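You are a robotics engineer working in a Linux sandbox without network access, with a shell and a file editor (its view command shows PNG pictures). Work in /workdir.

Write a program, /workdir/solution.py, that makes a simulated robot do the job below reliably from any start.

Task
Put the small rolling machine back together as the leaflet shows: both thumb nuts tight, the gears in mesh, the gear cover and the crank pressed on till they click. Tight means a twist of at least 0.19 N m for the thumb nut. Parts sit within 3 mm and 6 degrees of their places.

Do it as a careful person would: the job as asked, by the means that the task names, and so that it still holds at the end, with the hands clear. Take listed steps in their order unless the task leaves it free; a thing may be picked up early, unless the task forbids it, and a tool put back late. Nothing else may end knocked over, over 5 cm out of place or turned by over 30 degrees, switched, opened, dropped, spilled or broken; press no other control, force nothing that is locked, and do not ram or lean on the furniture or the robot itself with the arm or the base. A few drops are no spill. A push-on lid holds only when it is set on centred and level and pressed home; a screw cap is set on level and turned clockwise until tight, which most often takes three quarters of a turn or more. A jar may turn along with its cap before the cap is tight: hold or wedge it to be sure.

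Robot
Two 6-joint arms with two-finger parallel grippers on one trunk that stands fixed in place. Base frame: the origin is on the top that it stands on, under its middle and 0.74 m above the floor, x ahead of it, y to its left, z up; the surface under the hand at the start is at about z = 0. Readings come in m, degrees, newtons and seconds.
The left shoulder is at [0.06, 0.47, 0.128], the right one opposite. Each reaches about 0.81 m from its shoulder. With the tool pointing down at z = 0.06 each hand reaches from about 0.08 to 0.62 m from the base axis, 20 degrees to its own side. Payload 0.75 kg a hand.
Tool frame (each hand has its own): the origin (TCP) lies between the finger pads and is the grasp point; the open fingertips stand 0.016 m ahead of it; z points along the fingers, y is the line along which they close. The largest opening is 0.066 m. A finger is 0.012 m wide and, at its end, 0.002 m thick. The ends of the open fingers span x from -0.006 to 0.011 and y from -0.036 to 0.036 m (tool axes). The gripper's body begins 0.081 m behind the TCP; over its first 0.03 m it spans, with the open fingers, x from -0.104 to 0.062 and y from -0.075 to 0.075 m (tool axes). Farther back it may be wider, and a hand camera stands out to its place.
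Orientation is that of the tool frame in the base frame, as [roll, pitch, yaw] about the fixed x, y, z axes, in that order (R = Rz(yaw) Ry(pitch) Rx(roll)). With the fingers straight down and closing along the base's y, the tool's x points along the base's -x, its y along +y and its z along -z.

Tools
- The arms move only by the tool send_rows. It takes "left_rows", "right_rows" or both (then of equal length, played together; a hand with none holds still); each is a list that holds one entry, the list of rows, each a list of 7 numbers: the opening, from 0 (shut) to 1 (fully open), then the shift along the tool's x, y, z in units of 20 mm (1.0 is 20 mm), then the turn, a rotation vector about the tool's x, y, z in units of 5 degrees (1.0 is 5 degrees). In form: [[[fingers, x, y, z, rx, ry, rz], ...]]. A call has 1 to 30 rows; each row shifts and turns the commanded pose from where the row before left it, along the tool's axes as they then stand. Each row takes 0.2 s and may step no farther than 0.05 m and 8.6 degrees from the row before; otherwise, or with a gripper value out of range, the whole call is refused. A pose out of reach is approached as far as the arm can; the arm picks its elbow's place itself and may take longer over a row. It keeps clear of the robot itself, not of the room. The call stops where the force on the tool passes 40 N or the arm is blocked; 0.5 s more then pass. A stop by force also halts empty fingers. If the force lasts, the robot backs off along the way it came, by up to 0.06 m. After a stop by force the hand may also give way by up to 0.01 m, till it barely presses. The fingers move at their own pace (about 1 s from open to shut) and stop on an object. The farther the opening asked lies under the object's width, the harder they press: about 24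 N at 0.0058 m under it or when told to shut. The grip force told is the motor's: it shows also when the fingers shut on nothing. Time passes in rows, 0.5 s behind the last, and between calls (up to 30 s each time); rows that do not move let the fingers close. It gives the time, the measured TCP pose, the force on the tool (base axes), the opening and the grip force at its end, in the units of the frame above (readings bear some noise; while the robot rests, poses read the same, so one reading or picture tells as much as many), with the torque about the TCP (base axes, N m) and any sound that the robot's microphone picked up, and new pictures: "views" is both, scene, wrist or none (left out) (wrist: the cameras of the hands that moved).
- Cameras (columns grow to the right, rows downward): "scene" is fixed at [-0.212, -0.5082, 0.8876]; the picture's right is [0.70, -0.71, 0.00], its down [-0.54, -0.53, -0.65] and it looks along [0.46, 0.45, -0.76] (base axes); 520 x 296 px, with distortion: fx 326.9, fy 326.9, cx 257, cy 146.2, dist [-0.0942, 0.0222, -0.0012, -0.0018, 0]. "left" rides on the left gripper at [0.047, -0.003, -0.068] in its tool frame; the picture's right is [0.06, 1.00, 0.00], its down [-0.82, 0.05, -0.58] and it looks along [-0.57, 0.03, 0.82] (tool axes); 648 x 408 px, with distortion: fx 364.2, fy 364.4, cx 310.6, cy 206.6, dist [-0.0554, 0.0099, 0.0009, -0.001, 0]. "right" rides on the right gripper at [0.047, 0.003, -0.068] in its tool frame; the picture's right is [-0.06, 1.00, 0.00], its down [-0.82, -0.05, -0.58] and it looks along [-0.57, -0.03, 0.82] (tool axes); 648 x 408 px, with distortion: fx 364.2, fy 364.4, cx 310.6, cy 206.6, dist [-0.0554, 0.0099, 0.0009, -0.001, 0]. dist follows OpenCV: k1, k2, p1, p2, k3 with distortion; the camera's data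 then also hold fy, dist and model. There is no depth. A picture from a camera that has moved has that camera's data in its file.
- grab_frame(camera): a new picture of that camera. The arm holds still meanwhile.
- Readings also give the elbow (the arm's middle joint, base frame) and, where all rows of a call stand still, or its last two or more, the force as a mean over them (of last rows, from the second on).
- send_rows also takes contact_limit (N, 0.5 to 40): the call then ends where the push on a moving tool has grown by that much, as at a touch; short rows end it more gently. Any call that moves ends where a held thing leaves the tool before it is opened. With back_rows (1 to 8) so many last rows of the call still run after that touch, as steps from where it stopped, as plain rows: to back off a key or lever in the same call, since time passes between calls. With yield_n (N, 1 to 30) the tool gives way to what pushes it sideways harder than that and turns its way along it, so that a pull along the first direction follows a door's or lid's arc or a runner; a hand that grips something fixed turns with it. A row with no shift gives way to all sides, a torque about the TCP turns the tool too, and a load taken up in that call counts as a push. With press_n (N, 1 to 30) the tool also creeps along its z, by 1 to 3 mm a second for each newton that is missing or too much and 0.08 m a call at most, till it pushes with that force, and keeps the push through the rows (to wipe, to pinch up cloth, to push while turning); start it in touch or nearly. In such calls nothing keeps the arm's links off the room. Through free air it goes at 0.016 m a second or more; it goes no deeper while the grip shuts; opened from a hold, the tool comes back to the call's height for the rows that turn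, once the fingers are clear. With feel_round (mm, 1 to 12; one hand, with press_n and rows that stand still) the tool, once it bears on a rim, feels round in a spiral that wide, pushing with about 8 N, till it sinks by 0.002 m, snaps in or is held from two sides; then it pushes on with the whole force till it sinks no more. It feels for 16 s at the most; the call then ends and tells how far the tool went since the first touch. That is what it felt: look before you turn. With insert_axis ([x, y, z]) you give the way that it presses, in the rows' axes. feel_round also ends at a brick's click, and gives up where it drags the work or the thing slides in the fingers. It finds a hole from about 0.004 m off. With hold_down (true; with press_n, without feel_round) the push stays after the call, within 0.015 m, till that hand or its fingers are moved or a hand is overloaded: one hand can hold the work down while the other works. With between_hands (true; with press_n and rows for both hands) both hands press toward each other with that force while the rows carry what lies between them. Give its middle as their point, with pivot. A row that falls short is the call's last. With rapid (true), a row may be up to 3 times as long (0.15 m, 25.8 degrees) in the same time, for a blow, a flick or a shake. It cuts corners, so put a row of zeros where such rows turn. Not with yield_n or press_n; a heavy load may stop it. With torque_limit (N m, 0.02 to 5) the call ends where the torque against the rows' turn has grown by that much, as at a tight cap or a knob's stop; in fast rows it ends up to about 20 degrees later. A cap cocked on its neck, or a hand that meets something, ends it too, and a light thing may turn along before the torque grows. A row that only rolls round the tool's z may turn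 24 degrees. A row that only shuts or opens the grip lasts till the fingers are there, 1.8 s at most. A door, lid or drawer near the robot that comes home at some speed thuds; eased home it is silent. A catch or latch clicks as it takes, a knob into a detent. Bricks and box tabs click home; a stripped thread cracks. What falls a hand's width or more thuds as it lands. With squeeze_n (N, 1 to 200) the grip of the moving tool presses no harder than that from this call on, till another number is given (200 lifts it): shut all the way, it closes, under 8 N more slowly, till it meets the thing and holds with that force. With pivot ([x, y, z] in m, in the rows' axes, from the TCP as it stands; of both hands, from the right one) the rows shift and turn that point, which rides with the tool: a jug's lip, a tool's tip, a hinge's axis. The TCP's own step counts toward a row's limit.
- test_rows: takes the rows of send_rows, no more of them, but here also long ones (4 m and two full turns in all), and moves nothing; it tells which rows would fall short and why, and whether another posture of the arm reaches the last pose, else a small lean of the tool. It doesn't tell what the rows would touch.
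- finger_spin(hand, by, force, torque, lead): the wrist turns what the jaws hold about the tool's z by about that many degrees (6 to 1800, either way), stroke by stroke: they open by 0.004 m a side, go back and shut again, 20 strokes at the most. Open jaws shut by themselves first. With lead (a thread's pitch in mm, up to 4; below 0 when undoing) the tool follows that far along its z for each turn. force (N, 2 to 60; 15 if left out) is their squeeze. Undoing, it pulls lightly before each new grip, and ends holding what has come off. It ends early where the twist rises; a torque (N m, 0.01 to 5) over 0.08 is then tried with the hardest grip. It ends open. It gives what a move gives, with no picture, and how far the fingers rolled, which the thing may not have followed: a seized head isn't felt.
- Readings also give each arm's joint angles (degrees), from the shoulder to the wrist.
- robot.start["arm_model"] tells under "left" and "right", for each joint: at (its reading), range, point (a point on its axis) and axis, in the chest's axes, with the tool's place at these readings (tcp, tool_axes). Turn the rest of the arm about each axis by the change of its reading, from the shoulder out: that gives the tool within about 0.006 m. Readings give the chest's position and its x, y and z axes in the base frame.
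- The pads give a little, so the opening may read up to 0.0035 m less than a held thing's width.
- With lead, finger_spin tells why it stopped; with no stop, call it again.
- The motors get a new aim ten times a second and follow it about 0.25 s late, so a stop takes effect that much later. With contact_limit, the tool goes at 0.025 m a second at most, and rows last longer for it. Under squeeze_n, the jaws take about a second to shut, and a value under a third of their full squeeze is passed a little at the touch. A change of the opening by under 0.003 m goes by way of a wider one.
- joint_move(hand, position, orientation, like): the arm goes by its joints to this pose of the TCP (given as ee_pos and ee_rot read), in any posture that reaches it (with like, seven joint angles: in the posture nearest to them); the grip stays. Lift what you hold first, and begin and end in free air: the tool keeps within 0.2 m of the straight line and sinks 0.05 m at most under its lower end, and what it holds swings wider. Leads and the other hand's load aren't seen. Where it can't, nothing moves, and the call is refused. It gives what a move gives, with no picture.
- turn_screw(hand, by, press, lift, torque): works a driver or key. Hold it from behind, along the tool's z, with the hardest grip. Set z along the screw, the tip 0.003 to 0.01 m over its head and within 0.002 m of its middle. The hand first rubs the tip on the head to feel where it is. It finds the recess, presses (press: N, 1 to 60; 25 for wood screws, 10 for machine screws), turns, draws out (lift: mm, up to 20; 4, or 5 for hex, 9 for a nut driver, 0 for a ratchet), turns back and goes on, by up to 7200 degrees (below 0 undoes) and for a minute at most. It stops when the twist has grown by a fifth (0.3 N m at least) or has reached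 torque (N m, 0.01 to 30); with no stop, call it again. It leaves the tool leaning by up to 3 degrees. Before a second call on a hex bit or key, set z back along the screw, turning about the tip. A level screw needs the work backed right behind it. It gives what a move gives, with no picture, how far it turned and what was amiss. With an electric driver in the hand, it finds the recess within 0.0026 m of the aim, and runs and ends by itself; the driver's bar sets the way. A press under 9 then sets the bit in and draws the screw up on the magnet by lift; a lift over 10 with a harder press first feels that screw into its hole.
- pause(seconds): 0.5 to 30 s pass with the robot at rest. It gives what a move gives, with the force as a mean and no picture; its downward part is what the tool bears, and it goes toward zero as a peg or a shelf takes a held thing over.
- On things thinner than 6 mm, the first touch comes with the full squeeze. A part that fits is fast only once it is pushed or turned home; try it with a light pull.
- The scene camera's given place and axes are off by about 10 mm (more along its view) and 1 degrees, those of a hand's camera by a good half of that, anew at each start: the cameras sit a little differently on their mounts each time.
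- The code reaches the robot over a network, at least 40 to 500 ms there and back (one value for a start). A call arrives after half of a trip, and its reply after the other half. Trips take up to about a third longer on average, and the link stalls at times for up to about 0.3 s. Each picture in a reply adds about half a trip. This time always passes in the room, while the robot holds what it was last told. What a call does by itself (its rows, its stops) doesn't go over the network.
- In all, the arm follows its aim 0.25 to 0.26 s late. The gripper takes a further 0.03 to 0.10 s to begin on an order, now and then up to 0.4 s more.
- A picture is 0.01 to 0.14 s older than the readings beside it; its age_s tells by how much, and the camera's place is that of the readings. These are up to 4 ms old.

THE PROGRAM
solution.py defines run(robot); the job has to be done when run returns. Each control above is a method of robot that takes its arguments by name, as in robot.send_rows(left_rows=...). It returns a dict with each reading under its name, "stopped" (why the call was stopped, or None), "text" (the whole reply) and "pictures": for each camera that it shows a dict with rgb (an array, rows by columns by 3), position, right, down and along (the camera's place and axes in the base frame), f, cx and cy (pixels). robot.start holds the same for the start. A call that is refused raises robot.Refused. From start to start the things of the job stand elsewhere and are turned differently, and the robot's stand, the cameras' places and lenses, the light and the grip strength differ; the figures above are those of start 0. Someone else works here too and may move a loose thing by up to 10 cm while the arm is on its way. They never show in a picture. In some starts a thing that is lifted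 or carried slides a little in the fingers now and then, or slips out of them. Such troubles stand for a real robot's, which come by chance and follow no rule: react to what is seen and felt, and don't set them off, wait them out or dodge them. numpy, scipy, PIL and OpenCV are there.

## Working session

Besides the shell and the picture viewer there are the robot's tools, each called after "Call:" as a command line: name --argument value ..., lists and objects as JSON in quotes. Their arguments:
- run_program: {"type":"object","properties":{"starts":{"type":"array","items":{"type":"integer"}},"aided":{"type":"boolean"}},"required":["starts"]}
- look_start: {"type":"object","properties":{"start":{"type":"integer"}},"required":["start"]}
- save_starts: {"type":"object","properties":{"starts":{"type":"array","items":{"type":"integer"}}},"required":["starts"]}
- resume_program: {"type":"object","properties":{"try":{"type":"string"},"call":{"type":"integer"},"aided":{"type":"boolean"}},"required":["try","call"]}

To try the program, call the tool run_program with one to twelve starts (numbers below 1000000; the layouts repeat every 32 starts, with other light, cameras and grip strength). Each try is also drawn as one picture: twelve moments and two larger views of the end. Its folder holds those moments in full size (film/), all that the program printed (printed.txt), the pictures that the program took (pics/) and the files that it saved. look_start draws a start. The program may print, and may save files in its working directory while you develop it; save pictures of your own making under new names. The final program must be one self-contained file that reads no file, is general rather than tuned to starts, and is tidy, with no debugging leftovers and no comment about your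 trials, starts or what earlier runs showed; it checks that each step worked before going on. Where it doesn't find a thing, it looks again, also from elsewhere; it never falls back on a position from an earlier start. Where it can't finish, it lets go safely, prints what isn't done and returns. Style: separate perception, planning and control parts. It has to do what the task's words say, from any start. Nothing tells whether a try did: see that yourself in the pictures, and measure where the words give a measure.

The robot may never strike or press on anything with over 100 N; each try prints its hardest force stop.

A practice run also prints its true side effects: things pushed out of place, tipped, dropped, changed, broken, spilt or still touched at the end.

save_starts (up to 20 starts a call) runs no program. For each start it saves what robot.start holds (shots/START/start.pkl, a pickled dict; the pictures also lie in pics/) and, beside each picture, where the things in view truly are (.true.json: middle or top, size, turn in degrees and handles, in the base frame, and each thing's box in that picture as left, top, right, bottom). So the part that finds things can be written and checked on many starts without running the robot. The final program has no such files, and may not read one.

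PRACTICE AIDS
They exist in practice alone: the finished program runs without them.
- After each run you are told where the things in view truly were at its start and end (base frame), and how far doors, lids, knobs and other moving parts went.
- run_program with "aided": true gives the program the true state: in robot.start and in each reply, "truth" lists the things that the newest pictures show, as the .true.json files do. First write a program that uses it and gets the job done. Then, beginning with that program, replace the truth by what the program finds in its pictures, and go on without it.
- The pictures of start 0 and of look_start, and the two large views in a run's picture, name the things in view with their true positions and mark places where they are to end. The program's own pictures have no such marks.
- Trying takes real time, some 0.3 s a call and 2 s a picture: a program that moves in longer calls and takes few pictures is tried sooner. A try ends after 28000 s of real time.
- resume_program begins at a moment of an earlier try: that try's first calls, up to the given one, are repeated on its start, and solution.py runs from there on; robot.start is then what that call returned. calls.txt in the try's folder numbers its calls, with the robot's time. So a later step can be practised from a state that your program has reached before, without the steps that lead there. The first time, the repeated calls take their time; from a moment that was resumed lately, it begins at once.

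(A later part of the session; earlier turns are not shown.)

```bash
cd /workdir; cat src/b_shapes.py src/c_kit.py src/f_bench.py
```

```text
# ---------------------------------------------------------------------------
# Shapes: what a thing looks like, and the room that it takes
# ---------------------------------------------------------------------------

class Shape:
    """Edges for the camera and solids for hiding and collisions; built in mm.

    An edge's sign is 1 where it is darker to its left, -1 where it is darker to
    its right, and 0 where that depends on the background.  Turns about z by the
    period change nothing; a round thing has the period 0.  A reversible thing
    is the same upside down.
    """

    def __init__(self, name, pitch=1.5, period=2 * np.pi, reversible=False):
        self.name, self.pitch, self.period, self.reversible = name, pitch, period, reversible
        self.points, self.tangents, self.signs = np.zeros((0, 3)), np.zeros((0, 3)), np.zeros(0)
        self.flanks, self.cylinders, self.boxes = [], [], []
        self.underside = None

    def _add(self, points, tangents, sign):
        self.points = np.vstack([self.points, points * MM])
        self.tangents = np.vstack([self.tangents, tangents])
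        self.signs = np.r_[self.signs, np.broadcast_to(sign, len(points))]
        return self

    def line(self, a, b, sign=0, pitch=None):
        a, b = np.array(a, float), np.array(b, float)
        n = max(1, int(norm(b - a) / (pitch or self.pitch)) - 1)
        t = np.arange(1, n + 1)[:, None] / (n + 1)
        return self._add(a + t * (b - a), np.tile(unit(b - a), (n, 1)), sign)

    def frame(self, hx, hy, z, x=0, sign=0, pitch=None):
        corners = [(x - hx, -hy, z), (x + hx, -hy, z), (x + hx, hy, z), (x - hx, hy, z)]
        for a, b in zip(corners, corners[1:] + corners[:1]):
            self.line(a, b, sign, pitch)
        return self

    def ring(self, r, z, x=0, sign=0):
        a = np.linspace(0, 2 * np.pi, max(16, int(2 * np.pi * r / self.pitch)), endpoint=False)
        c, s = np.cos(a), np.sin(a)
        return self._add(np.c_[x + r * c, r * s, z + 0 * a], np.c_[-s, c, 0 * a], sign)

    def flank(self, r, z0, z1, x=0, pitch=None):
        """The two lines along which a cylinder stands out from its background."""
        n = max(2, int((z1 - z0) / (pitch or self.pitch)))
        self.flanks.append((x * MM, r * MM, (z0 + (np.arange(n) + 0.5) * (z1 - z0) / n) * MM))
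        return self

    def cylinder(self, r, z0, z1, x=0):
        self.cylinders.append(np.array([x, r, z0, z1]) * MM)
        return self

    def box(self, hx, hy, z0, z1, x=0, y=0):
        self.boxes.append(np.array([[x - hx, y - hy, z0], [x + hx, y + hy, z1]]) * MM)
        return self

    def join(self, other, x, z, edges=True):
        """Take in another shape that stands at x and z."""
        offset = np.array([x, 0, z]) * MM
        self.cylinders += [c + offset[[0, 1, 2, 2]] for c in other.cylinders]
        self.boxes += [b + offset for b in other.boxes]
        if edges:
            self.flanks += [(fx + offset[0], r, heights + offset[2]) for fx, r, heights in other.flanks]
            self._add((other.points + offset) / MM, other.tangents, other.signs)
        return self

    def below(self):
        """A copy to take further edges, which count when the shape is seen from the side or from below."""
        self.underside = Shape(self.name, self.pitch).join(self, 0, 0)
        return self.underside

    def facing(self, eye):
        return self.underside if self.underside and eye[2] < 0.55 * norm(eye) else self

    def edges(self, eye):
        """Points, tangents and signs of the edges as seen from a place in the shape's frame."""
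        model = self.facing(eye)
        points, tangents, signs = [model.points], [model.tangents], [model.signs]
        for x, r, heights in model.flanks:
            to_eye = eye[:2] - [x, 0]
            if norm(to_eye) < 1.3 * r:
                continue
            for side in (-1, 1):
                a = np.arctan2(to_eye[1], to_eye[0]) + side * np.arccos(r / norm(to_eye))
                points.append(np.c_[x + r * np.cos(a) + 0 * heights, r * np.sin(a) + 0 * heights, heights])
                tangents.append(np.tile(Z, (len(heights), 1)))
                signs.append(0 * heights)
        return np.vstack(points), np.vstack(tangents), np.concatenate(signs)

    def hides(self, points, eye, grow):
        """Which points the solids, grown by so much, hide from the eye."""
        ray = eye - points
        ray[np.abs(ray) < 1e-9] = 1e-9
        hidden = np.zeros(len(points), bool)
        for low, high in self.boxes:
            t0, t1 = (low - grow - points) / ray, (high + grow - points) / ray
            enter, leave = np.minimum(t0, t1).max(1), np.maximum(t0, t1).min(1)
            hidden |= np.maximum(enter, 0) < np.minimum(leave, 1)
        for x, r, z0, z1 in self.cylinders:
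            p, d = points[:, :2] - [x, 0], ray[:, :2]
            dd = (d * d).sum(1)
            middle = -(p * d).sum(1) / dd
            half = np.sqrt(np.maximum(middle ** 2 - ((p * p).sum(1) - (r + grow) ** 2) / dd, 0))
            t0, t1 = (z0 - grow - points[:, 2]) / ray[:, 2], (z1 + grow - points[:, 2]) / ray[:, 2]
            enter = np.maximum(middle - half, np.minimum(t0, t1))
            leave = np.minimum(middle + half, np.maximum(t0, t1))
            hidden |= np.maximum(enter, 0) < np.minimum(leave, 1)
        return hidden

    def distance(self, points):
        """How far points are from the solids; below 0 inside."""
        gaps = []
        if self.boxes:
            low, high = np.array(self.boxes).transpose(1, 0, 2)[:, :, None]
            gaps.append(np.maximum(low - points, points - high))
        for x, r, z0, z1 in self.cylinders:
            side = np.hypot(points[:, 0] - x, points[:, 1]) - r
            gaps.append(np.c_[side, np.minimum(side, 0), np.maximum(z0 - points[:, 2], points[:, 2] - z1)][None])
        gaps = np.concatenate(gaps)
        outside = np.maximum(gaps, 0)
        return (np.sqrt(np.einsum("snk,snk->sn", outside, outside)) + np.minimum(gaps.max(2), 0)).min(0)

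    @cached_property
    def solid_corners(self):
        a = np.arange(24) * np.pi / 6
        drums = [np.c_[x + r * np.cos(a), r * np.sin(a), np.repeat(ends, 12)] for x, r, *ends in self.cylinders]
        return drums + [np.array(list(itertools.product(*box.T))) for box in self.boxes]

    @cached_property
    def corners(self):
        return np.vstack(self.solid_corners)

    @cached_property
    def bounds(self):
        return np.array([self.corners.min(0), self.corners.max(0)])

    @cached_property
    def spins(self):
        """The turns about z that change nothing."""
        period = self.period or 15 * DEG
        return [upright((0, 0, 0), k * period) for k in range(round(2 * np.pi / period))]

    @cached_property
    def symmetries(self):
        flip = pose(rot(np.pi * X), self.bounds[1] * Z)
        return self.spins + [flip @ spin for spin in self.spins if self.reversible]

    @cached_property
    def size(self):
        return np.ptp(self.bounds, axis=0).max()

    @cached_property
    def skin(self):
        """Points all over the solids."""
        def steps(a, b, pitch):
            return np.linspace(a, b, int((b - a) / pitch) + 2)
        points = []
        for low, high in self.boxes:
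            pitch = max(6 * MM, norm(high - low) / 18)
            grid = np.array(list(itertools.product(*(steps(a, b, pitch) for a, b in zip(low, high)))))
            points.append(grid[np.any(np.isclose(grid, low) | np.isclose(grid, high), 1)])
        for x, r, z0, z1 in self.cylinders:
            pitch = max(6 * MM, r / 2)
            a, z = (v.ravel() for v in np.meshgrid(steps(0, 2 * np.pi, pitch / r)[1:], steps(z0, z1, pitch)))
            points += [np.c_[x + r * np.cos(a), r * np.sin(a), z], [[x, 0, z1]]]
        return np.vstack(points)


class Bar(Shape):
    """An upright box with rounded edges."""

    def __init__(self, name, hx, hy, length, radius):
        super().__init__(name, 1.5, np.pi, True)
        self.box(hx, hy, 0, length).radius = radius * MM
        hx, hy, ends = hx - radius, hy - radius, (radius, length - radius)
        for x, y in itertools.product((-hx, hx), (-hy, hy)):
            self.line((x, y, ends[0]), (x, y, ends[1]), pitch=4)
        for side, z in itertools.product((-1, 1), ends):
            self.line((side * hx, -hy, z), (side * hx, hy, z), pitch=1.2)
            self.line((-hx, side * hy, z), (hx, side * hy, z), pitch=0.45)

    def edges(self, eye):
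        """A rounded edge shows where the view grazes it; from near by it shows only as an outline."""
        outward = unit(np.sign(self.points - self.bounds.mean(0)) * (np.abs(self.tangents) < 0.5))
        grazed = unit(np.cross(self.tangents, eye - self.points))
        match = np.einsum("nk,nk->n", grazed, outward)[:, None]
        points = self.points + self.radius * np.where(np.abs(match) > 0.7, grazed * np.sign(match), outward)
        shows = (np.abs(match[:, 0]) > 0.7) | (norm(eye - points) > 0.1)
        # Where a face is seen edge-on, its far edges would be drawn to those in front of them.
        shows &= ~self.hides(points + 0.35 * (eye - points), eye, 0.5 * MM)
        return points[shows], self.tangents[shows], self.signs[shows]


@dataclass(eq=False)
class Thing:
    shape: Shape
    pose: np.ndarray

    @property
    def middle(self):
        return apply(self.pose, self.shape.bounds.mean(0))

    @property
    def skin(self):
        return apply(self.pose, self.shape.skin)

    @property
    def heights(self):
        """Of its lowest and its highest point."""
        heights = apply(self.pose, self.shape.corners)[:, 2]
        return heights.min(), heights.max()

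    def distance(self, points):
        return self.shape.distance(apply(inv(self.pose), np.atleast_2d(points)))

    def hides(self, points, eye):
        return self.shape.hides(apply(inv(self.pose), points), apply(inv(self.pose), eye), 0.6 * MM)


@lru_cache(None)
def hand_shape(gap, sweep=0):
    """The room that a hand takes with its fingers so many mm apart and opening by so many more, in the tool's frame."""
    shape = Shape("hand")
    slices = [(16, 12, -2, 9.5, 3.5), (12, 7, -4, 10.5, 5.5), (7, 0, -7, 12, 8.5), (0, -8, -10, 14, 11.5),
              (-8, -16, -13, 16, 15), (-16, -24, -16, 18, 18.5), (-24, -34, -20, 22, 23), (-34, -76, -27, 30, 27)]
    for front, back, x0, x1, thick in slices:
        inner, outer = gap / 2 + (16 - front) * 0.1, (gap + sweep) / 2 + thick
        for side in (-1, 1):
            shape.box((x1 - x0) / 2, (outer - inner) / 2, back, front, (x0 + x1) / 2, side * (outer + inner) / 2)
    rail, camera, motor = (20, 77, -102, -73), (24, 14, -98, -64, 44), (62, 33, -138, -96, -46)
    return shape.box(*rail).box(34, 55, -102, -83, -4).box(*camera).box(*motor).cylinder(42, -225, -130)


def finger_shape(opening):
    """The outlines that the fingers show to their own camera, in the tool's frame."""
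    shape = Shape("fingers", 1.2)
    for side in (1, -1):
        def at(x, y, z):
            return x, side * (y + opening / MM / 2), z
        shape.line(at(-1.2, 0, 16), at(6.5, 0, 16), -side, 1.0)
        shape.line(at(-1.2, 0, 16), at(-25.5, 6.7, -50.3), side, 2.2)
        shape.line(at(8.92, 2.13, 15), at(12.0, 8.87, -0.4), -side, 1.0)
    return shape


# The kit, in mm.  Each part has its origin in its lowest face and z up; the
# machine's frame is that of the housing, with x toward the long roller.
DECK, ROD_TOP, PLATE_SEAT = 26, 156, 136
ROD_X, SLOT_X, ROLLER_X = 54, 32, 13
STUB, BARREL_TOP = 11, 120.5
TOOTH = 36 * DEG


def housing_shape():
    shape = Shape("end housing", 2.0).frame(66, 33, DECK, pitch=4).box(66, 33, 0, DECK)
    shape.ring(6.45, DECK, ROLLER_X, 1).ring(4.4, DECK, -ROLLER_X, 1)
    for side in (-1, 1):
        shape.frame(3.4, 10.45, DECK, side * SLOT_X, 1, 3).cylinder(3, DECK, ROD_TOP, side * ROD_X)
        shape.flank(2.95, DECK + 8, 138, side * ROD_X, 5).ring(2.5, ROD_TOP, side * ROD_X)
    return shape


def roller_shape(name, length):
    shape = Shape(name, period=0).cylinder(4, 0, length - 1.5).cylinder(12.5, STUB + 0.5, BARREL_TOP - 0.5)
    shape.ring(12.05, BARREL_TOP).ring(12.5, STUB + 0.5).flank(12.5, STUB + 3, BARREL_TOP - 2, pitch=4)
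    shape.ring(2.5, length).flank(4, BARREL_TOP + 2, length - 2, pitch=2).below().flank(4, 1.5, STUB - 1)
    return shape


def plate_shape():
    shape = Shape("side plate", 1.5, np.pi, True).box(66, 27, 0, 6).frame(66, 27, 6, pitch=3.5)
    for side in (-1, 1):
        shape.ring(7.4, 6, side * ROLLER_X).ring(3.6, 6, side * ROD_X)
    return shape


def gear_shape():
    shape = Shape("brass gear", 1.1, TOOTH, True).ring(4.38, 10, sign=1).cylinder(14.5, 0, 10)
    flank = np.array([[9.25, 2.95, 10], [9.56, 1.7, 10], [12.5, 1.53, 10], [14.9, 0.67, 10]])
    teeth = [np.vstack([flank, flank[::-1] * [1, -1, 1]]) @ rot(-k * TOOTH * Z) for k in range(10)]
    lines = [line for tooth in teeth for line in zip(tooth, tooth[1:])]
    for a, b in lines:
        shape.line(a, b, pitch=0.8)
    underside = shape.below().ring(4.38, 0, sign=-1)
    for a, b in lines:
        underside.line(a - 10 * Z, b - 10 * Z, pitch=0.8)
    for tip in (tip for tooth in teeth for tip in tooth[3:5]):
        underside.line(tip, tip - 10 * Z)
    return shape


def cover_shape():
    shape = Shape("gear cover", 1.3, np.pi).box(34, 21, 0, 26).frame(34, 21, 26, pitch=2.5)
    underside = shape.ring(4.8, 26, ROLLER_X, 1).ring(4.8, 26, -ROLLER_X, 1).below()
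    underside.frame(34, 21, 0, pitch=2.5).frame(31, 18, 0, sign=-1, pitch=2.5)
    for x, y in itertools.product((-34, 34), (-21, 21)):
        underside.line((x, y, 0), (x, y, 26), pitch=2.5)
    return shape


def crank_shape():
    shape = Shape("crank", 1.3).cylinder(8.4, 0, 18).ring(8.6, 18).flank(8.35, 2, 16)
    shape.cylinder(8.7, 4, 35, 65).ring(8.7, 34.3, 65).flank(8.85, 12, 32, 65, 2).box(32, 6.5, 0, 4, 40)
    shape.line((9, 6.55, 4), (56, 6.55, 4), pitch=2).line((9, -6.55, 4), (56, -6.55, 4), pitch=2)
    shape.below().ring(8.4, 0).line((9, 6.55, 0), (71, 6.55, 0), pitch=2).line((9, -6.55, 0), (71, -6.55, 0), pitch=2)
    return shape


HOUSING, WIPER, PLATE = housing_shape(), Bar("blue wiper", 3, 10, 120, 0.8), plate_shape()
GEAR, COVER, CRANK = gear_shape(), cover_shape(), crank_shape()
LONG_ROLLER, SHORT_ROLLER = roller_shape("long roller", 168), roller_shape("short roller", 152)
TUBE = Shape("spacer tube", 1.2, 0, True).cylinder(6.4, 0, 110).ring(6.45, 110).ring(3.64, 110, sign=1)
TUBE.ring(6.5, 0).flank(6.5, 2, 108, pitch=4)
BUSH = Shape("nylon bush", 1.3, 0).cylinder(10.4, 6.2, 14).cylinder(7, 0, 6.2).ring(10.43, 14).ring(10.43, 6.25)
BUSH.ring(4.35, 14, sign=1).below().ring(7, 0).ring(4.35, 0, sign=-1).flank(10.4, 6.7, 13.5).flank(7, 0.5, 5.5)
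NUT = Shape("thumb nut", 1.3, 0).cylinder(12.6, 7.4, 16.6).cylinder(7, 0, 7.4).ring(12.44, 17).ring(12.74, 7.4)
NUT.ring(3.54, 17, sign=1).below().ring(7, 0).ring(3.5, 0, sign=-1).flank(12.6, 8, 16).flank(7, 0.5, 6.5)

# The tall parts wait in a rack, the others on the table or on a low rest.
RACKED = [(LONG_ROLLER, (-60, 35, 9)), (SHORT_ROLLER, (0, 35, 9)), (TUBE, (60, 35, 20)),
          (WIPER, (-60, -35, 6)), (WIPER, (0, -35, 6)), (TUBE, (60, -35, 20))]
LOOSE = {HOUSING: 1, PLATE: 1, COVER: 1, CRANK: 1, GEAR: 2, BUSH: 2, NUT: 2}
PLATE_REST = 12 * MM
REST = Shape("rest").box(6, 40, 0, 11, 34).box(6, 40, 0, 11, -34)
RACK = Shape("rack").box(90, 65, 0, 20).box(3, 3, 20, 40, 60, 35).box(3, 3, 20, 40, 60, -35)
MAST = Shape("mast").cylinder(48, 0, 110).cylinder(40, 110, 450, -25)
FOOT = Shape("foot of an arm").cylinder(105, 0, 22).cylinder(65, 22, 55)
TURRET = Shape("what a hand is kept off at its own shoulder").cylinder(106, 0, 86).cylinder(50, 86, 160)
ARM_LINK = Shape("link of an arm").cylinder(55, -30, 330)
ARM_HAND = Shape("other hand").box(105, 90, -215, -60, -15).box(45, 75, -60, 25)
LEAFLET_HEIGHT, LEAFLET_LEAN = 0.265, 0.44

# Tints are the logarithms of red to green, of blue to green, and of brightness to that of the table.
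TABLE_TINT = np.array([0.14, -0.83])
TINTS = {
    LONG_ROLLER: [(-0.45, 0.3), (-0.85, 0.15), (-1.5, 0.8)], SHORT_ROLLER: [(-0.45, 0.3), (-0.85, 0.15), (-1.5, 0.8)],
    WIPER: [(-2.0, -0.1), (-0.15, 1.6), (-2.8, 0.6)], TUBE: [(-0.7, 0.28), (-0.9, 0.3), (-9, -0.6)],
    PLATE: [(-0.6, 0.25), (-0.6, 0.4), (-0.8, 1.8)], BUSH: [(-0.6, 0.2), (-0.6, 0.3), (-0.6, 2.0)],
    NUT: [(-0.6, 0.3), (-0.68, 0.4), (-1.4, 2.0)], GEAR: [(-0.1, 0.9), (-9, -1.15), (-2.2, 1.0)],
    COVER: [(-9, -0.85), (-0.5, 0.5), (-2.0, 0.9)], CRANK: [(-9, 0), (-0.6, 0.45), (-1.4, 0.9)],
}

# The turns from upright in which a fallen part can come to rest, by how many grips it takes to undo them.
FALLS = {LONG_ROLLER: [90 * Y], SHORT_ROLLER: [90 * Y], TUBE: [90 * Y], WIPER: [90 * Y, 90 * X], GEAR: [90 * Y],
         BUSH: [61 * Y, 90 * Y, 180 * Y], NUT: [53 * Y, 90 * Y, 180 * Y], COVER: [90 * Y, 180 * Y, 90 * X],
         CRANK: [90 * X, -90 * X]}


def laid(shape, R):
    """The pose of a shape that is turned like this and lies on the table, with its middle over the origin."""
    return pose(R, np.r_[-(R @ shape.bounds.mean(0))[:2], -(shape.corners @ R[2]).min()])


def resting(shape):
    """The ways in which a thing may rest on the table, upright first."""
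    return [laid(shape, rot(turn * DEG)) for turn in [0 * Z] + FALLS.get(shape, [])]


def laid_out(shape):
    """How a loose part rests at the start."""
    return shift(z=PLATE_REST * (shape is PLATE))


def nearest_rest(thing):
    """(angle, index, pose): the way of resting that a thing is nearest to, and the like-looking pose that matches it."""
    T = thing.pose
    if thing.shape.period == 0:
        T = T @ upright((0, 0, 0), yaw_to(-T[2]))
    return min(((arc((T @ turn)[2, :3] @ rest[2, :3]), index, T @ turn) for turn in thing.shape.symmetries
                for index, rest in enumerate(resting(thing.shape))), key=lambda option: round(option[0], 6))


def settled(thing, tolerance=4 * DEG):
    """A measured thing, put level and on the table if it nearly is."""
    angle, index, T = nearest_rest(thing)
    if angle < tolerance:
        up = T[:3, :3] @ resting(thing.shape)[index][2, :3]
        T = pose(p=thing.middle) @ pose(rot(angle * unit(np.cross(up, Z)))) @ pose(p=-thing.middle) @ T
    lowest = Thing(thing.shape, T).heights[0]
    return Thing(thing.shape, shift(z=-lowest * (lowest < 3.5 * MM)) @ T)


def is_tall(shape):
    return shape.bounds[1, 2] > 0.1


@dataclass(frozen=True, eq=False)
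class Pinch:
    """A place on a part's axis at which the fingers can hold it; lengths in mm."""
    width: float             # between the fingers
    middle: float            # height of what they hold
    tips: float              # the fingertips stay above this height on a part that is set down upright
    turns: tuple = (0 * Z,)  # in degrees, from a tool that closes along the part's y
    pads: tuple = (1,)       # places across the pads, along the tool's x


PINCHES = {
    LONG_ROLLER: [Pinch(25, 104, 97)], SHORT_ROLLER: [Pinch(25, 104, 97)], TUBE: [Pinch(12, 93, 86)],
    WIPER: [Pinch(20, 103, 96, pads=(4, 0)), Pinch(6, 103, 96, (90 * Z,))], PLATE: [Pinch(54, 2, -5)],
    BUSH: [Pinch(20, 10, 7.7)], NUT: [Pinch(24, 12, 8.5)], GEAR: [Pinch(28.5, 5, 2.3)],
    COVER: [Pinch(42, 13, 9), Pinch(26, 13, 9, (90 * X, -90 * X))],
    CRANK: [Pinch(16.8, 9, 4, (0 * Z, 180 * Z)), Pinch(16.8, 15, 5.5, (90 * Z, -90 * Z))],
}


@dataclass(eq=False)
class Berth:
    """A pose of a part, which it enters and leaves straight up and down over so much height."""
    pose: np.ndarray
    rise: float = 30 * MM
    falls: tuple = (0,)      # heights from which the part may be left to slide into it


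@dataclass(frozen=True)
class Step:
    """Where a part goes in the machine; the heights are those of its foot, in mm."""
    shape: Shape
    x: float
    gates: tuple             # where it has to find its way onto or into something
    seat: float              # where it ends

    @property
    def rest(self):
        """Where it comes to rest when it is set on; a nut then stands on its thread."""
        return self.seat + THREAD * (self.shape is NUT)

    @property
    def clicks(self):
        return self.shape in (COVER, CRANK)

    def place(self, yaw=0.0):
        """The part's pose in the machine when it has been set on."""
        return upright((self.x * MM, 0, self.rest * MM), yaw)

    def berth(self, machine, yaw):
        """A tube may be left to slide down the rest of its rod."""
        return Berth(machine.pose @ self.place(yaw), self.rise, (0, 0.03, 0.06) if self.shape is TUBE else (0,))

    @property
    def rise(self):
        """From there up to where it is free of the machine, in m."""
        return (max(self.gates[0], LONG_TOP * (self.shape is COVER)) + 8 - self.rest) * MM


LONG_TOP, SHORT_TOP, ROD_LEDGE, PLATE_TOP, GEAR_TOP, THREAD = 183, 167, 140, 142, 160, 7
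STEPS = [
    Step(LONG_ROLLER, ROLLER_X, (DECK,), DECK - STUB), Step(SHORT_ROLLER, -ROLLER_X, (DECK,), DECK - STUB),
    Step(WIPER, SLOT_X, (DECK,), 14), Step(WIPER, -SLOT_X, (DECK,), 14),
    Step(TUBE, ROD_X, (ROD_TOP, ROD_LEDGE), DECK), Step(TUBE, -ROD_X, (ROD_TOP, ROD_LEDGE), DECK),
    Step(PLATE, 0, (LONG_TOP, SHORT_TOP, ROD_TOP, ROD_LEDGE), PLATE_SEAT),
    Step(BUSH, ROLLER_X, (LONG_TOP, PLATE_TOP), PLATE_SEAT), Step(BUSH, -ROLLER_X, (SHORT_TOP, PLATE_TOP), PLATE_SEAT),
    Step(NUT, ROD_X, (ROD_TOP,), PLATE_TOP), Step(NUT, -ROD_X, (ROD_TOP,), PLATE_TOP),
    Step(GEAR, ROLLER_X, (LONG_TOP,), 150), Step(GEAR, -ROLLER_X, (SHORT_TOP, GEAR_TOP), 150),
    Step(COVER, 0, (GEAR_TOP,), PLATE_TOP), Step(CRANK, ROLLER_X, (LONG_TOP,), 168),
]


@lru_cache(None)
def machine_shape(done, without=None):
    """The machine after so many steps, if need be without the part of one of them."""
    shape = Shape("machine").join(HOUSING, 0, 0, done < 7)
    for step in STEPS[:done]:
        if step is not without:
            shape.join(step.shape, step.x, step.seat, done >= 7 and step.shape not in (GEAR, WIPER, TUBE))
    for side in (-1, 1):
        shape.flank(2.9, 143, ROD_TOP - 1, side * ROD_X, 2)
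        if done >= 7:
            shape.ring(2.5, ROD_TOP, side * ROD_X)
    return shape


class Bench:
    """What is known of the table and the things on it."""

    FOG = 0.185

    def __init__(self, shoulders):
        self.fixtures = [Thing(MAST, np.eye(4))] + [Thing(FOOT, shift(x, y)) for x, y, _ in shoulders]
        self.parts, self.machine, self.rack = [], None, None
        self.table = TableMap()
        self.floor = self.FOG
        self.read_map()

    def read_map(self):
        self.table.clear(self.things())
        self.wall, self.clutter = self.table.wall(), self.table.obstacles()

    def things(self, *skip):
        return [thing for thing in self.fixtures + self.parts + [self.machine, self.rack] if thing and thing not in skip]

    def near(self, thing):
        """The things that may hide this one."""
        return [other for other in self.things(thing) if other.distance(thing.middle) < 0.15]

    def points(self, *skip):
        return np.vstack([self.clutter] + [thing.skin for thing in self.things(*skip)])
```

```bash
cd /workdir; cat src/j_crew.py src/k_fetch.py
```

```text
# ---------------------------------------------------------------------------
# Control: both arms at the bench, moving about and looking
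# ---------------------------------------------------------------------------

class Crew:
    """The two arms, of which one works at a time while the other stands aside."""

    def __init__(self, robot):
        self.left, self.right = self.arms = Arm(robot, "left"), Arm(robot, "right")
        self.bench = Bench([arm.chain.shoulder for arm in self.arms])
        self.active = None

    def other(self, arm):
        return self.right if arm is self.left else self.left

    def nearest(self, point):
        """The arm with an empty hand that is nearest to a point."""
        return min(self.arms, key=lambda arm: norm(arm.chain.shoulder - point) + 9 * bool(arm.load))

    @staticmethod
    def parked(arm):
        return arm.joints_for(tool_frame([0.32, 0.43 * arm.chain.sign, 0.28], -0.15 * arm.chain.sign))

    def space(self, arm, *skip, hand=None):
        """The room that an arm has once the other one stands aside: as it is, or with this bare hand."""
        other = self.other(arm)
        aside = arm_points(other.chain, self.parked(other) if self.active is other else other.q)
        return Space(arm.chain, np.vstack([self.bench.points(*skip), aside]), self.bench.wall, self.bench.floor,
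                     hand or hand_shape(round(arm.opening / MM)), None if hand else arm.load)

    def go(self, arm, q):
        if self.active is self.other(arm):
            self.park(self.active)
        self.active = arm
        for _ in range(4):
            space = self.space(arm)
            route = space.route(arm.q, q, 14 * MM) or space.route(arm.q, q, 5 * MM)
            if route is None:
                if space.gap(arm.q) > 8 * MM or not space.is_free_above(arm.q, 0.06):
                    break
                say("NOTE lift", space.gap(arm.q) / MM)  #dev
                arm.move(shift(z=0.06) @ arm.tool)
            elif arm.follow(route):
                say("go stopped", arm.reply["stopped"])  #dev
                arm.move(shift(z=0.02) @ arm.tool)
            else:
                if not arm.aim_known and not arm.load and space.gap(q) > 15 * MM:
                    before = arm.q  #dev
                    arm.take_aim(q + arm.bias(q) - arm.drift)
                    say("retook aim", (before - q) / DEG, (arm.q - q) / DEG)  #dev
                return
        raise Trouble("there is no free way for the %s arm" % arm.side)

    def gets_to(self, arm, T):
        """Bring the tool to a pose; tells whether there was a way."""
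        try:
            self.go(arm, arm.joints_for(T))
        except Trouble:
            say("NOTE", short_trace())  #dev
            return False
        return True

    def park(self, arm):
        self.go(arm, self.parked(arm))
        self.active = None

    def look(self, arm, target, distance, bearing=0.0, slant=0.3, screens=()):
        """A picture of a target; None if the arm has no view of it."""
        q = plan_view(self.space(arm), screens, arm.mount, target, distance, bearing, slant)
        if q is None:
            return None
        self.go(arm, q)
        return arm.picture()

    def sweep(self, coverage, take_in, enough, most):
        """Take the views of a coverage in turn until enough has been seen, or so many were taken."""
        while most and coverage.views:
            gain, arm, q = coverage.next_view(self.active)
            if enough(gain):
                return
            if self.space(arm).gap(q) > 18 * MM:
                self.go(arm, q)
                picture = arm.picture()
                take_in(picture)
                coverage.add(picture, self.bench.things())
                say("sweep", arm.side, "%.3f" % gain)  #dev
                most -= 1

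    def examine(self, hunch, known):
        """(support, thing) from close looks at what may be a lost thing."""
        arm, distance, pictures = self.nearest(hunch.middle), 0.16 + 0.9 * hunch.shape.size, []
        screens = [thing for thing in known if thing.distance(hunch.middle) < 0.15]
        for bearing, slant in ((0, 0.15), (1.3, 0.6), (-1.3, 0.6), (np.pi, 0.5), (0, 0.6)):
            if len(pictures) < 3:
                picture = self.look(arm, hunch.middle, distance, bearing, slant, screens) \
                    or self.look(self.other(arm), hunch.middle, distance, bearing, slant, screens)
                pictures += [picture] if picture else []
        support, T = identify(pictures, hunch, known)
        say("EXAMINED", hunch.shape.name, len(pictures), "%.2f" % support, six(hunch.pose), six(T))  #dev
        return support, settled(Thing(hunch.shape, T))

    def look_for(self, shape, places, known, pictures=(), most=40):
        """Search the table for a thing; the longer that takes, the less is asked.

        The places are where it last was, and where it has since been thought to be but was not.
        """
        cells, table, leads, examined = table_cells(), self.bench.table, [], []

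        def doubt(thing):
            strange = table.read(table.strange, thing.skin[None]).mean()
            return min(2 * strange, 1) + any(norm(thing.middle - place) < 0.025 for place in places[1:])

        def take_in(picture):
            for fit in hunches(picture, shape, known):
                hunch = Thing(shape, fit.pose)
                leads.append((fit.support - 0.2 * doubt(hunch), hunch))

        for picture in pictures:
            take_in(picture)
        for arm in self.arms:
            if not arm.load:
                arm.set_fingers(FULL_OPENING)
            arm.picture()
        chances = sum(np.exp(-norm((cells - place)[:, :2]) / 0.09) for place in (places[0], places[-1]))
        coverage = Coverage(cells, chances, self.arms)
        for n in range(most):
            support, hunch = max(leads, key=lambda lead: lead[0], default=(0, None))
            if support > max(0.7 - 0.04 * n, 0.4) and len(examined) <= 1 + n // 2:
                support, thing = self.examine(hunch, known)
                examined.append((support - 0.15 * doubt(thing), thing))
                leads[:] = [lead for lead in leads if norm(lead[1].middle - hunch.middle) > 0.025]
            else:
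                self.sweep(coverage, take_in, lambda _: False, 1)
            support, thing = max(examined, key=lambda result: result[0], default=(0, None))
            if support > max(0.71 - 0.012 * n, 0.52):
                return thing
        raise Trouble("the %s is lost" % shape.name)

    def find_machine(self):
        """The machine is not where it was: search for it from a safe height."""
        bench, machine = self.bench, self.bench.machine
        bench.floor = bench.FOG
        try:
            machine.pose = flat(self.look_for(machine.shape, [machine.middle], bench.things(machine)).pose)
        finally:
            bench.floor = 0.0
        say("FOUND machine", six(machine.pose))  #dev


def table_cells():
    """Points all over the part of the table that the arms can work on."""
    cells = sheet_of(np.arange(-0.08, 0.56, 0.015), np.arange(-0.42, 0.7, 0.015)).reshape(-1, 3)
    return cells[norm(np.abs(cells) - [0.06, 0.47, 0]) > 0.11]


class Survey:
    """The first look round: calibrates both arms, finds the parts and maps the table."""

    VIEWS = (0.3, 0, 0.2), (0.3, 1.4, 0.5), (0.3, -1.4, 0.5), (0.3, 3.1, 0.4), (0.3, 0, 0.55), (0.27, 0, 0)

    def __init__(self, crew):
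        self.crew, self.bench = crew, crew.bench
        self.pictures = {arm: [] for arm in crew.arms}

    def run(self):
        crew = self.crew
        for arm in (crew.right, crew.left):
            arm.draw_in()
        crew.park(crew.right)
        for arm in crew.arms:
            self.find_mount(arm)
        self.calibrate(crew.left, HOUSING, np.array([0.24, 0.12, 0]))
        plate = self.find_landmark(crew.left, PLATE, np.array([0.34, -0.04, 0]), rough=False)
        self.align(plate, self.calibrate(crew.right, PLATE, plate[:3, 3]))
        self.take_stock()

    @staticmethod
    def find_mount(arm):
        shots = []
        for opening in (0.03, 0.008, FULL_OPENING):
            arm.set_fingers(opening)
            arm.picture()
            shots.append((Picture(arm.reply["pictures"][arm.side]), arm.opening))
        arm.mount = fit_mount(shots, arm.mount)

    def find_landmark(self, arm, shape, near, rough):
        """The pose of a large thing, looked for round a likely place."""
        cells, found = table_cells(), []

        def spread_of(thing):
            return rest_spread(shape, thing.pose, *((4, 10, 3) if rough else (2.5,)))

        def take_in(picture):
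            found.extend(sightings(Overhead(picture), shape, laid_out(shape), spread_of, least=0.75))

        self.crew.sweep(Coverage(cells, np.exp(-norm(cells - near) / 0.06), [arm]), take_in, lambda _: found, 12)
        if not found:
            raise Trouble("the %s was not found" % shape.name)
        return flat(found[0].pose) @ laid_out(shape)

    def calibrate(self, arm, shape, near):
        """Learn an arm's errors from views all round one thing; gives that thing's pose."""
        mount = arm.mount
        for attempt in range(3):
            arm.mount, arm.chain.offsets, arm.chain.sag = mount, np.zeros(6), np.zeros(3)
            calibration = Calibration(arm.chain, mount, self.find_landmark(arm, shape, near, rough=True))
            pictures = []
            for distance, bearing, slant in self.VIEWS:
                landmark = Thing(shape, calibration.landmark())
                picture = self.crew.look(arm, landmark.middle * [1, 1, 0.6], distance + 0.03 * (shape is PLATE),
                                         bearing + 0.6 * attempt, slant)
                if picture and calibration.take_in(picture, shape):
                    arm.mount = calibration.mount()
                    pictures.append(picture)
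            if calibration.agreeing >= 5 - (attempt > 0):
                self.pictures[arm] = pictures
                say("calibrated", arm.side, len(pictures), calibration.x[:9] / DEG, np.round(calibration.misses, 0))  #dev
                return calibration.landmark()
        raise Trouble("the %s arm could not be calibrated" % arm.side)

    def align(self, by_left, by_right):
        """Correct both waists so that the arms agree on where one thing lies."""
        left, right = (np.cross(Z, T[:3, 3] - arm.chain.shoulder)[:2] for arm, T in zip(self.crew.arms, (by_left, by_right)))
        turns = np.linalg.solve(np.c_[left, -right], (by_right - by_left)[:2, 3])
        say("align", turns / DEG, "yaw left", wrap(yaw_of(by_left) + turns[0] - yaw_of(by_right) - turns[1], np.pi) / DEG)  #dev
        if np.abs(turns).max() < 4.5 * DEG:
            for arm, turn in zip(self.crew.arms, turns):
                arm.chain.offsets = arm.chain.offsets - arm.chain.sign * turn * np.eye(6)[0]

    def take_stock(self):
        crew, bench = self.crew, self.bench
        search, pictures = Search(), []
        cells = table_cells()
        cells = np.vstack([cells, cells[(cells[:, 1] > 0.1) & (cells[:, 1] < 0.58) & (cells[:, 0] > 0.05)][::2] + 0.08 * Z])
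        coverage = Coverage(cells, np.ones(len(cells)), crew.arms)

        def take_in(picture):
            search.add(picture)
            pictures.append(picture)

        for arm, earlier in self.pictures.items():
            for picture in earlier:
                picture.pose = arm.chain.true_pose(picture.joints) @ arm.mount
                take_in(picture)
                coverage.add(picture, bench.things())
        crew.sweep(coverage, take_in, lambda gain: gain < 0.02 and not search.missing(), 24)
        found = search.found()
        if HOUSING in search.missing():
            raise Trouble("the housing was not found")
        bench.machine = next(thing for thing in found if thing.shape is HOUSING)
        bench.parts = [thing for thing in found if thing.shape is not HOUSING]
        bench.fixtures += [Thing(REST, shift(z=-PLATE_REST) @ part.pose) for part in found if part.shape is PLATE]
        for _ in range(4):
            if find_rack(crew, pictures, RACKED):
                break
            crew.sweep(coverage, take_in, lambda _: False, 3)
        else:
            raise Trouble("the rack was not found")
        for picture in pictures:
            bench.table.add(picture, bench.things())
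        bench.read_map()
        bench.floor = 0.0


def find_rack(crew, pictures, racked):
    """Find the rack by the parts in it and enter both; tells whether that worked."""
    bench = crew.bench
    for guess in rack_guesses(pictures, racked):
        things = [Thing(shape, guess @ pose(p=np.array(place) * MM)) for shape, place in racked]
        picture = crew.look(crew.left, apply(guess, 0.08 * Z), 0.32, slant=0.35)
        pictures += [picture] if picture else []
        seen = []
        for thing, (_, place) in zip(things, racked):
            others = [other for other in things if other is not thing] + [Thing(RACK, guess)]
            views = sorted(pictures, key=lambda view: -view.shows(thing.skin).mean())[:3]
            fit = max((locate(view, thing.shape, thing.pose, rest_spread(thing.shape, thing.pose, 5, 1), others)
                       for view in views), key=lambda fit: fit.support * min(fit.count, 80))
            if fit.support > 0.6:
                thing.pose = upright([*fit.pose[:2, 3], thing.pose[2, 3]], yaw_of(guess))
                seen.append((np.array(place[:2]) * MM, fit.pose[:2, 3]))
        say("rack", six(guess), len(seen))  #dev
        if len(seen) >= max(len(racked) - 1, 1):
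            bench.rack = Thing(RACK, level_fit(*map(np.array, zip(*seen))) if len(seen) > 2 else guess)
            for thing in things:
                thing.pose = upright(thing.pose[:3, 3], yaw_of(bench.rack.pose))
            bench.parts += things
            return True
    return False


# ---------------------------------------------------------------------------
# Control: fetching parts
# ---------------------------------------------------------------------------

class Fetcher:
    """Brings a part into the hand of an arm that can take it to its goal."""

    RELAY_COST = 1.5

    def __init__(self, crew):
        self.crew, self.bench = crew, crew.bench
        self.source, self.places, self.tried = None, [], {arm: [] for arm in crew.arms}

    def fetch(self, shape, goal, twins_goal):
        """Gives the arm that then holds the part."""
        doubts = misses = 0
        for _ in range(24):
            if not any(part.shape is shape for part in self.bench.parts):
                self.find_again(shape, self.bench.machine.middle)
            parts = [part for part in self.bench.parts if part.shape is shape]
            cost, arm, part, relay = self.choose(parts, goal, twins_goal)
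            if cost == np.inf:
                if not (doubts and any(self.shove(part) for part in parts)):
                    doubts += 1
                if doubts == 3:
                    raise Trouble("no arm can bring the %s to its place" % shape.name)
                for part in parts:
                    self.sight(self.crew.nearest(part.middle), part)
            elif not self.sight(arm, part):
                continue
            elif not self.take(arm, part, relay or goal):
                misses += 1
                if misses % 4 == 0 and self.shove(part):
                    self.sight(self.crew.active, part)
            elif relay:
                self.put_down(arm, relay)
            else:
                return arm
        raise Trouble("the %s could not be picked up" % shape.name)

    def choose(self, parts, goal, twins_goal):
        """(cost, arm, part, relay) for the part that suits the goal best, with an eye to where its twin has to go."""
        plans = []
        for part in parts:
            cost, arm, relay = self.plan(part, goal)
            if twins_goal and is_tall(part.shape):
                cost += sum(min(self.plan(twin, twins_goal)[0], 50) for twin in parts if twin is not part)
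            plans.append((cost, arm, part, relay))
        return min(plans, key=lambda plan: plan[0])

    def planner(self, arm, part):
        return GripPlanner(self.crew.space(arm, part), part.shape, self.tried[arm])

    def berth_of(self, part):
        """Where a part waits; it has to rise until it is off whatever goes through it."""
        points, lowest = self.bench.machine.skin, part.heights[0]
        through = points[part.distance(points * [1, 1, 0] + part.middle * Z) < 0, 2]
        return Berth(part.pose, max(through.max(initial=0) + 8 * MM - lowest, 36 * MM if part.shape is TUBE else 30 * MM))

    def plan(self, part, goal):
        """(cost, arm, relay): who takes the part, and where it is laid down for a new grip, if it must be."""
        arms, source = self.crew.arms, self.berth_of(part)
        planners = [self.planner(arm, part) for arm in arms]
        plans = [(planner.plan(source, goal)[0], arm, None) for planner, arm in zip(planners, arms)]
        if min(plan[0] for plan in plans) > self.RELAY_COST + 1.5 + 3 * is_tall(part.shape):
            cost, giver, relay = plan_relay(planners, source, goal, self.bench.table.room(self.bench.things(part)))
            plans.append((cost + self.RELAY_COST, arms[giver], relay))
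        say("plans", part.shape.name, ["%.1f" % plan[0] for plan in plans])  #dev
        return min(plans, key=lambda plan: plan[0])

    def sees(self, picture, part, spread):
        """Correct a part's pose by a picture; gives how well it shows the part there."""
        near = self.bench.near(part)
        fit = locate(picture, part.shape, part.pose, spread, near)
        seen = Thing(part.shape, fit.pose)
        if fit.count < 16 or not is_new(seen, [twin for twin in near if twin.shape is part.shape]) \
                or fit.support < 0.75 and not has_its_tint(picture, seen):
            return 0
        if part.shape in (BUSH, NUT, GEAR, WIPER) and part.heights[0] < 3 * MM and part.heights[1] < 0.04:
            # The width of so small a thing tells less of its distance than the table does.
            sight = seen.middle - picture.pose[:3, 3]
            fit.pose[:3, 3] += 0.65 * (part.middle - seen.middle)[2] * sight / sight[2]
        if fit.support > 0.5:
            part.pose = fit.pose
        return fit.support

    def sight(self, arm, part):
        """Look at a part from near by; if it is not there, search for it and tell so."""
        shape, pictures, stands = part.shape, [], lean_of(part.pose) < 10 * DEG
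        target = apply(part.pose, [0, 0, shape.bounds[1, 2] - 5 * MM]) if stands else part.middle
        farther = 0.03 * (shape is PLATE) if stands else 0.7 * shape.size
        arm.set_fingers(FULL_OPENING)
        for distance, bearing, across in ((0.15, 0, 5), (0.2, 1, 9), (0.2, -1, 9)):
            bearing += len(self.tried[arm])
            picture = self.crew.look(arm, target, distance + farther, bearing, 0.4, self.bench.near(part))
            if picture:
                spread = rest_spread(shape, part.pose, across, 1.5, 1.5 if is_tall(shape) and stands else 0.3, 0.8 * across)
                if self.sees(picture, part, spread) > 0.5:
                    return True
                pictures.append(picture)
        if pictures:
            say("MISSING", shape.name)  #dev
            self.bench.parts.remove(part)
            self.find_again(shape, part.middle, pictures)
        return not pictures

    def take(self, arm, part, goal):
        """Pick a part up; tells whether the arm then holds it."""
        self.source = self.berth_of(part)
        _, grip = self.planner(arm, part).plan(self.source, goal)
        if grip is None:
            return False
        part.pose = part.pose @ grip.symmetry
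        self.tried[arm].append(part.pose @ grip.tool)
        if not self.close_on(arm, part, grip):
            return False
        T = part.pose @ grip.tool
        astray = untwist(inv(arm.tool) @ T) * [1, 0, 1, 0, 1, part.shape is CRANK]
        arm.load, arm.pinch = Thing(part.shape, twist(astray) @ inv(grip.tool)), grip.pinch
        self.bench.parts.remove(part)
        arm.move(pose(p=self.source.rise * way_up(T)) @ arm.tool)
        arm.see_load(arm.picture(), fresh=True)
        self.places = []
        return True

    def close_on(self, arm, part, grip):
        """Go to a grip and shut the fingers; tells whether the part is between them."""
        shape, width, T = part.shape, grip.pinch.width * MM, part.pose @ grip.tool
        above = pose(p=max(clearing(part, T), 0.025) * way_up(T))
        arm.set_fingers(width + SPARE)
        if not self.crew.gets_to(arm, above @ T):
            return False
        if self.sees(arm.picture(), part, rest_spread(shape, part.pose, 1.4, 0.8, 0.3)) < (0.5 if attitude_cost(T) < 0.6 else 0.2):
            return False
        T = part.pose @ over_ground(grip.tool, part)
        if self.reach(arm, T):
            arm.set_fingers(0)
        say("pick", arm.side, shape.name, "tilt %.0f" % (np.arcsin(T[2, 0]) / DEG), "lean %.0f" % (lean_of(part.pose) / DEG), six(inv(T) @ arm.tool), "open", arm.opening, arm.reply[arm.side + "_grasp_force"], arm.force)  #dev
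        if not -3.5 * MM < arm.opening - width < 2.5 * MM:
            arm.set_fingers(width + SPARE)
            arm.move(above @ T)
            arm.aim_known = False
            return False
        return True

    @staticmethod
    def reach(arm, T):
        """Lower the open fingers to a pose, or to the ground just before it; tells whether they got there."""
        near = pose(p=6 * MM * way_up(T)) @ T
        stopped = arm.move(near)
        arm.settle(near, 2 * MM, 2 * MM, DEG, PAD, 2)
        drift = arm.drift
        stopped = stopped or arm.move(T)
        arm.settle(T, 1.1 * MM, 0.9 * MM, 0.8 * DEG, PAD)
        short = (apply(arm.tool, PAD) - apply(T, PAD))[2]
        if arm.bears and short < 3.5 * MM:
            say("NOTE ground", short / MM, arm.force)  #dev
            T, arm.drift = shift(z=short + 1.8 * MM) @ T, drift
            arm.move(T, free=False)
            arm.settle(T, 1.1 * MM, 0.9 * MM, 0.8 * DEG, PAD, 2)
        return not stopped and norm(apply(arm.tool, PAD) - apply(T, PAD)) < 3.5 * MM

    def shove(self, part):
        """Push a fallen part to where there is more room round it; tells whether there was a way to."""
        if is_tall(part.shape) and lean_of(part.pose) < 10 * DEG:
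            return False
        crew, room = self.crew, self.bench.table.room(self.bench.things(part))
        plans = [(*plan_shove(crew.space(arm, part, hand=hand_shape(0)), part, room), arm) for arm in crew.arms]
        _, first, way, arm = min(plans, key=lambda plan: plan[0])
        if first is None:
            return False
        above = shift(z=max(clearing(part, first), 0.025))
        arm.set_fingers(0)
        if not crew.gets_to(arm, above @ first):
            return False
        if self.reach(arm, first):
            start = arm.tool
            for T in (pose(p=t * way) @ start for t in (0.25, 0.5, 0.75, 1)):
                if arm.move(T, pace=0.004, free=False) or norm((T - arm.tool)[:3, 3]) > 8 * MM:
                    break
            way = (arm.tool - start)[:3, 3] * [1, 1, 0]
            say("NOTE shoved", arm.side, part.shape.name, way / MM, arm.force)  #dev
            part.pose = pose(p=way - 7 * MM * unit(way)) @ part.pose
            arm.move(pose(p=2 * MM * Z - 5 * MM * unit(way)) @ arm.tool, free=False)
        arm.move(above @ arm.tool)
        return True

    def put_down(self, arm, berth):
        """Set the load on a berth, or else on the table wherever that can be done, and enter it as a part that waits."""
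        shape, space = arm.load.shape, self.crew.space(arm, hand=hand_on(arm.pinch))
        room = self.bench.table.room(self.bench.things())
        rests = resting(shape)[::-1 if is_tall(shape) and shape is not TUBE else 1]
        others = (other for rest in rests for berths in table_berths(room, shape, rest, lambda T: softness(arm.chain, T))
                  for other in berths)
        for berth in itertools.chain([berth], others):
            for _, place in place_options(space, shape, inv(arm.load.pose), berth)[:1]:
                return self.set_on(arm, place, berth.rise)
        raise Trouble("there is no place for the %s" % shape.name)

    def set_on(self, arm, place, rise):
        self.crew.go(arm, arm.joints_for(shift(z=rise) @ place @ inv(arm.load.pose)))
        arm.see_load(arm.picture())
        T = place @ inv(arm.load.pose)
        arm.move(shift(z=rise) @ T)
        arm.settle(shift(z=rise) @ T, point=arm.load.pose[:3, 3], up=3 * MM, tries=3)
        arm.move(shift(z=4 * MM) @ T)
        arm.settle(shift(z=4 * MM) @ T, MM, 1.5 * MM, point=arm.load.pose[:3, 3], tries=3)
        arm.move(shift(z=-MM) @ T, pace=0.003, free=False)
        part = settled(arm.let_go(), 10 * DEG)
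        self.bench.parts.append(part)
        say("put", arm.side, part.shape.name, "tilt %.0f" % (np.arcsin(T[2, 0]) / DEG), "lean %.0f" % (lean_of(part.pose) / DEG), part.middle / MM)  #dev
        arm.move(shift(z=max(clearing(part, arm.tool), 0.025)) @ arm.tool)

    def find_again(self, shape, near, pictures=()):
        """Look for a part that has been moved or dropped, and enter it."""
        self.places.append(near)
        self.bench.parts.append(self.crew.look_for(shape, self.places, self.bench.things(), pictures))
        say("FOUND", shape.name, self.bench.parts[-1].middle / MM, "lean %.0f" % (lean_of(self.bench.parts[-1].pose) / DEG))  #dev
```

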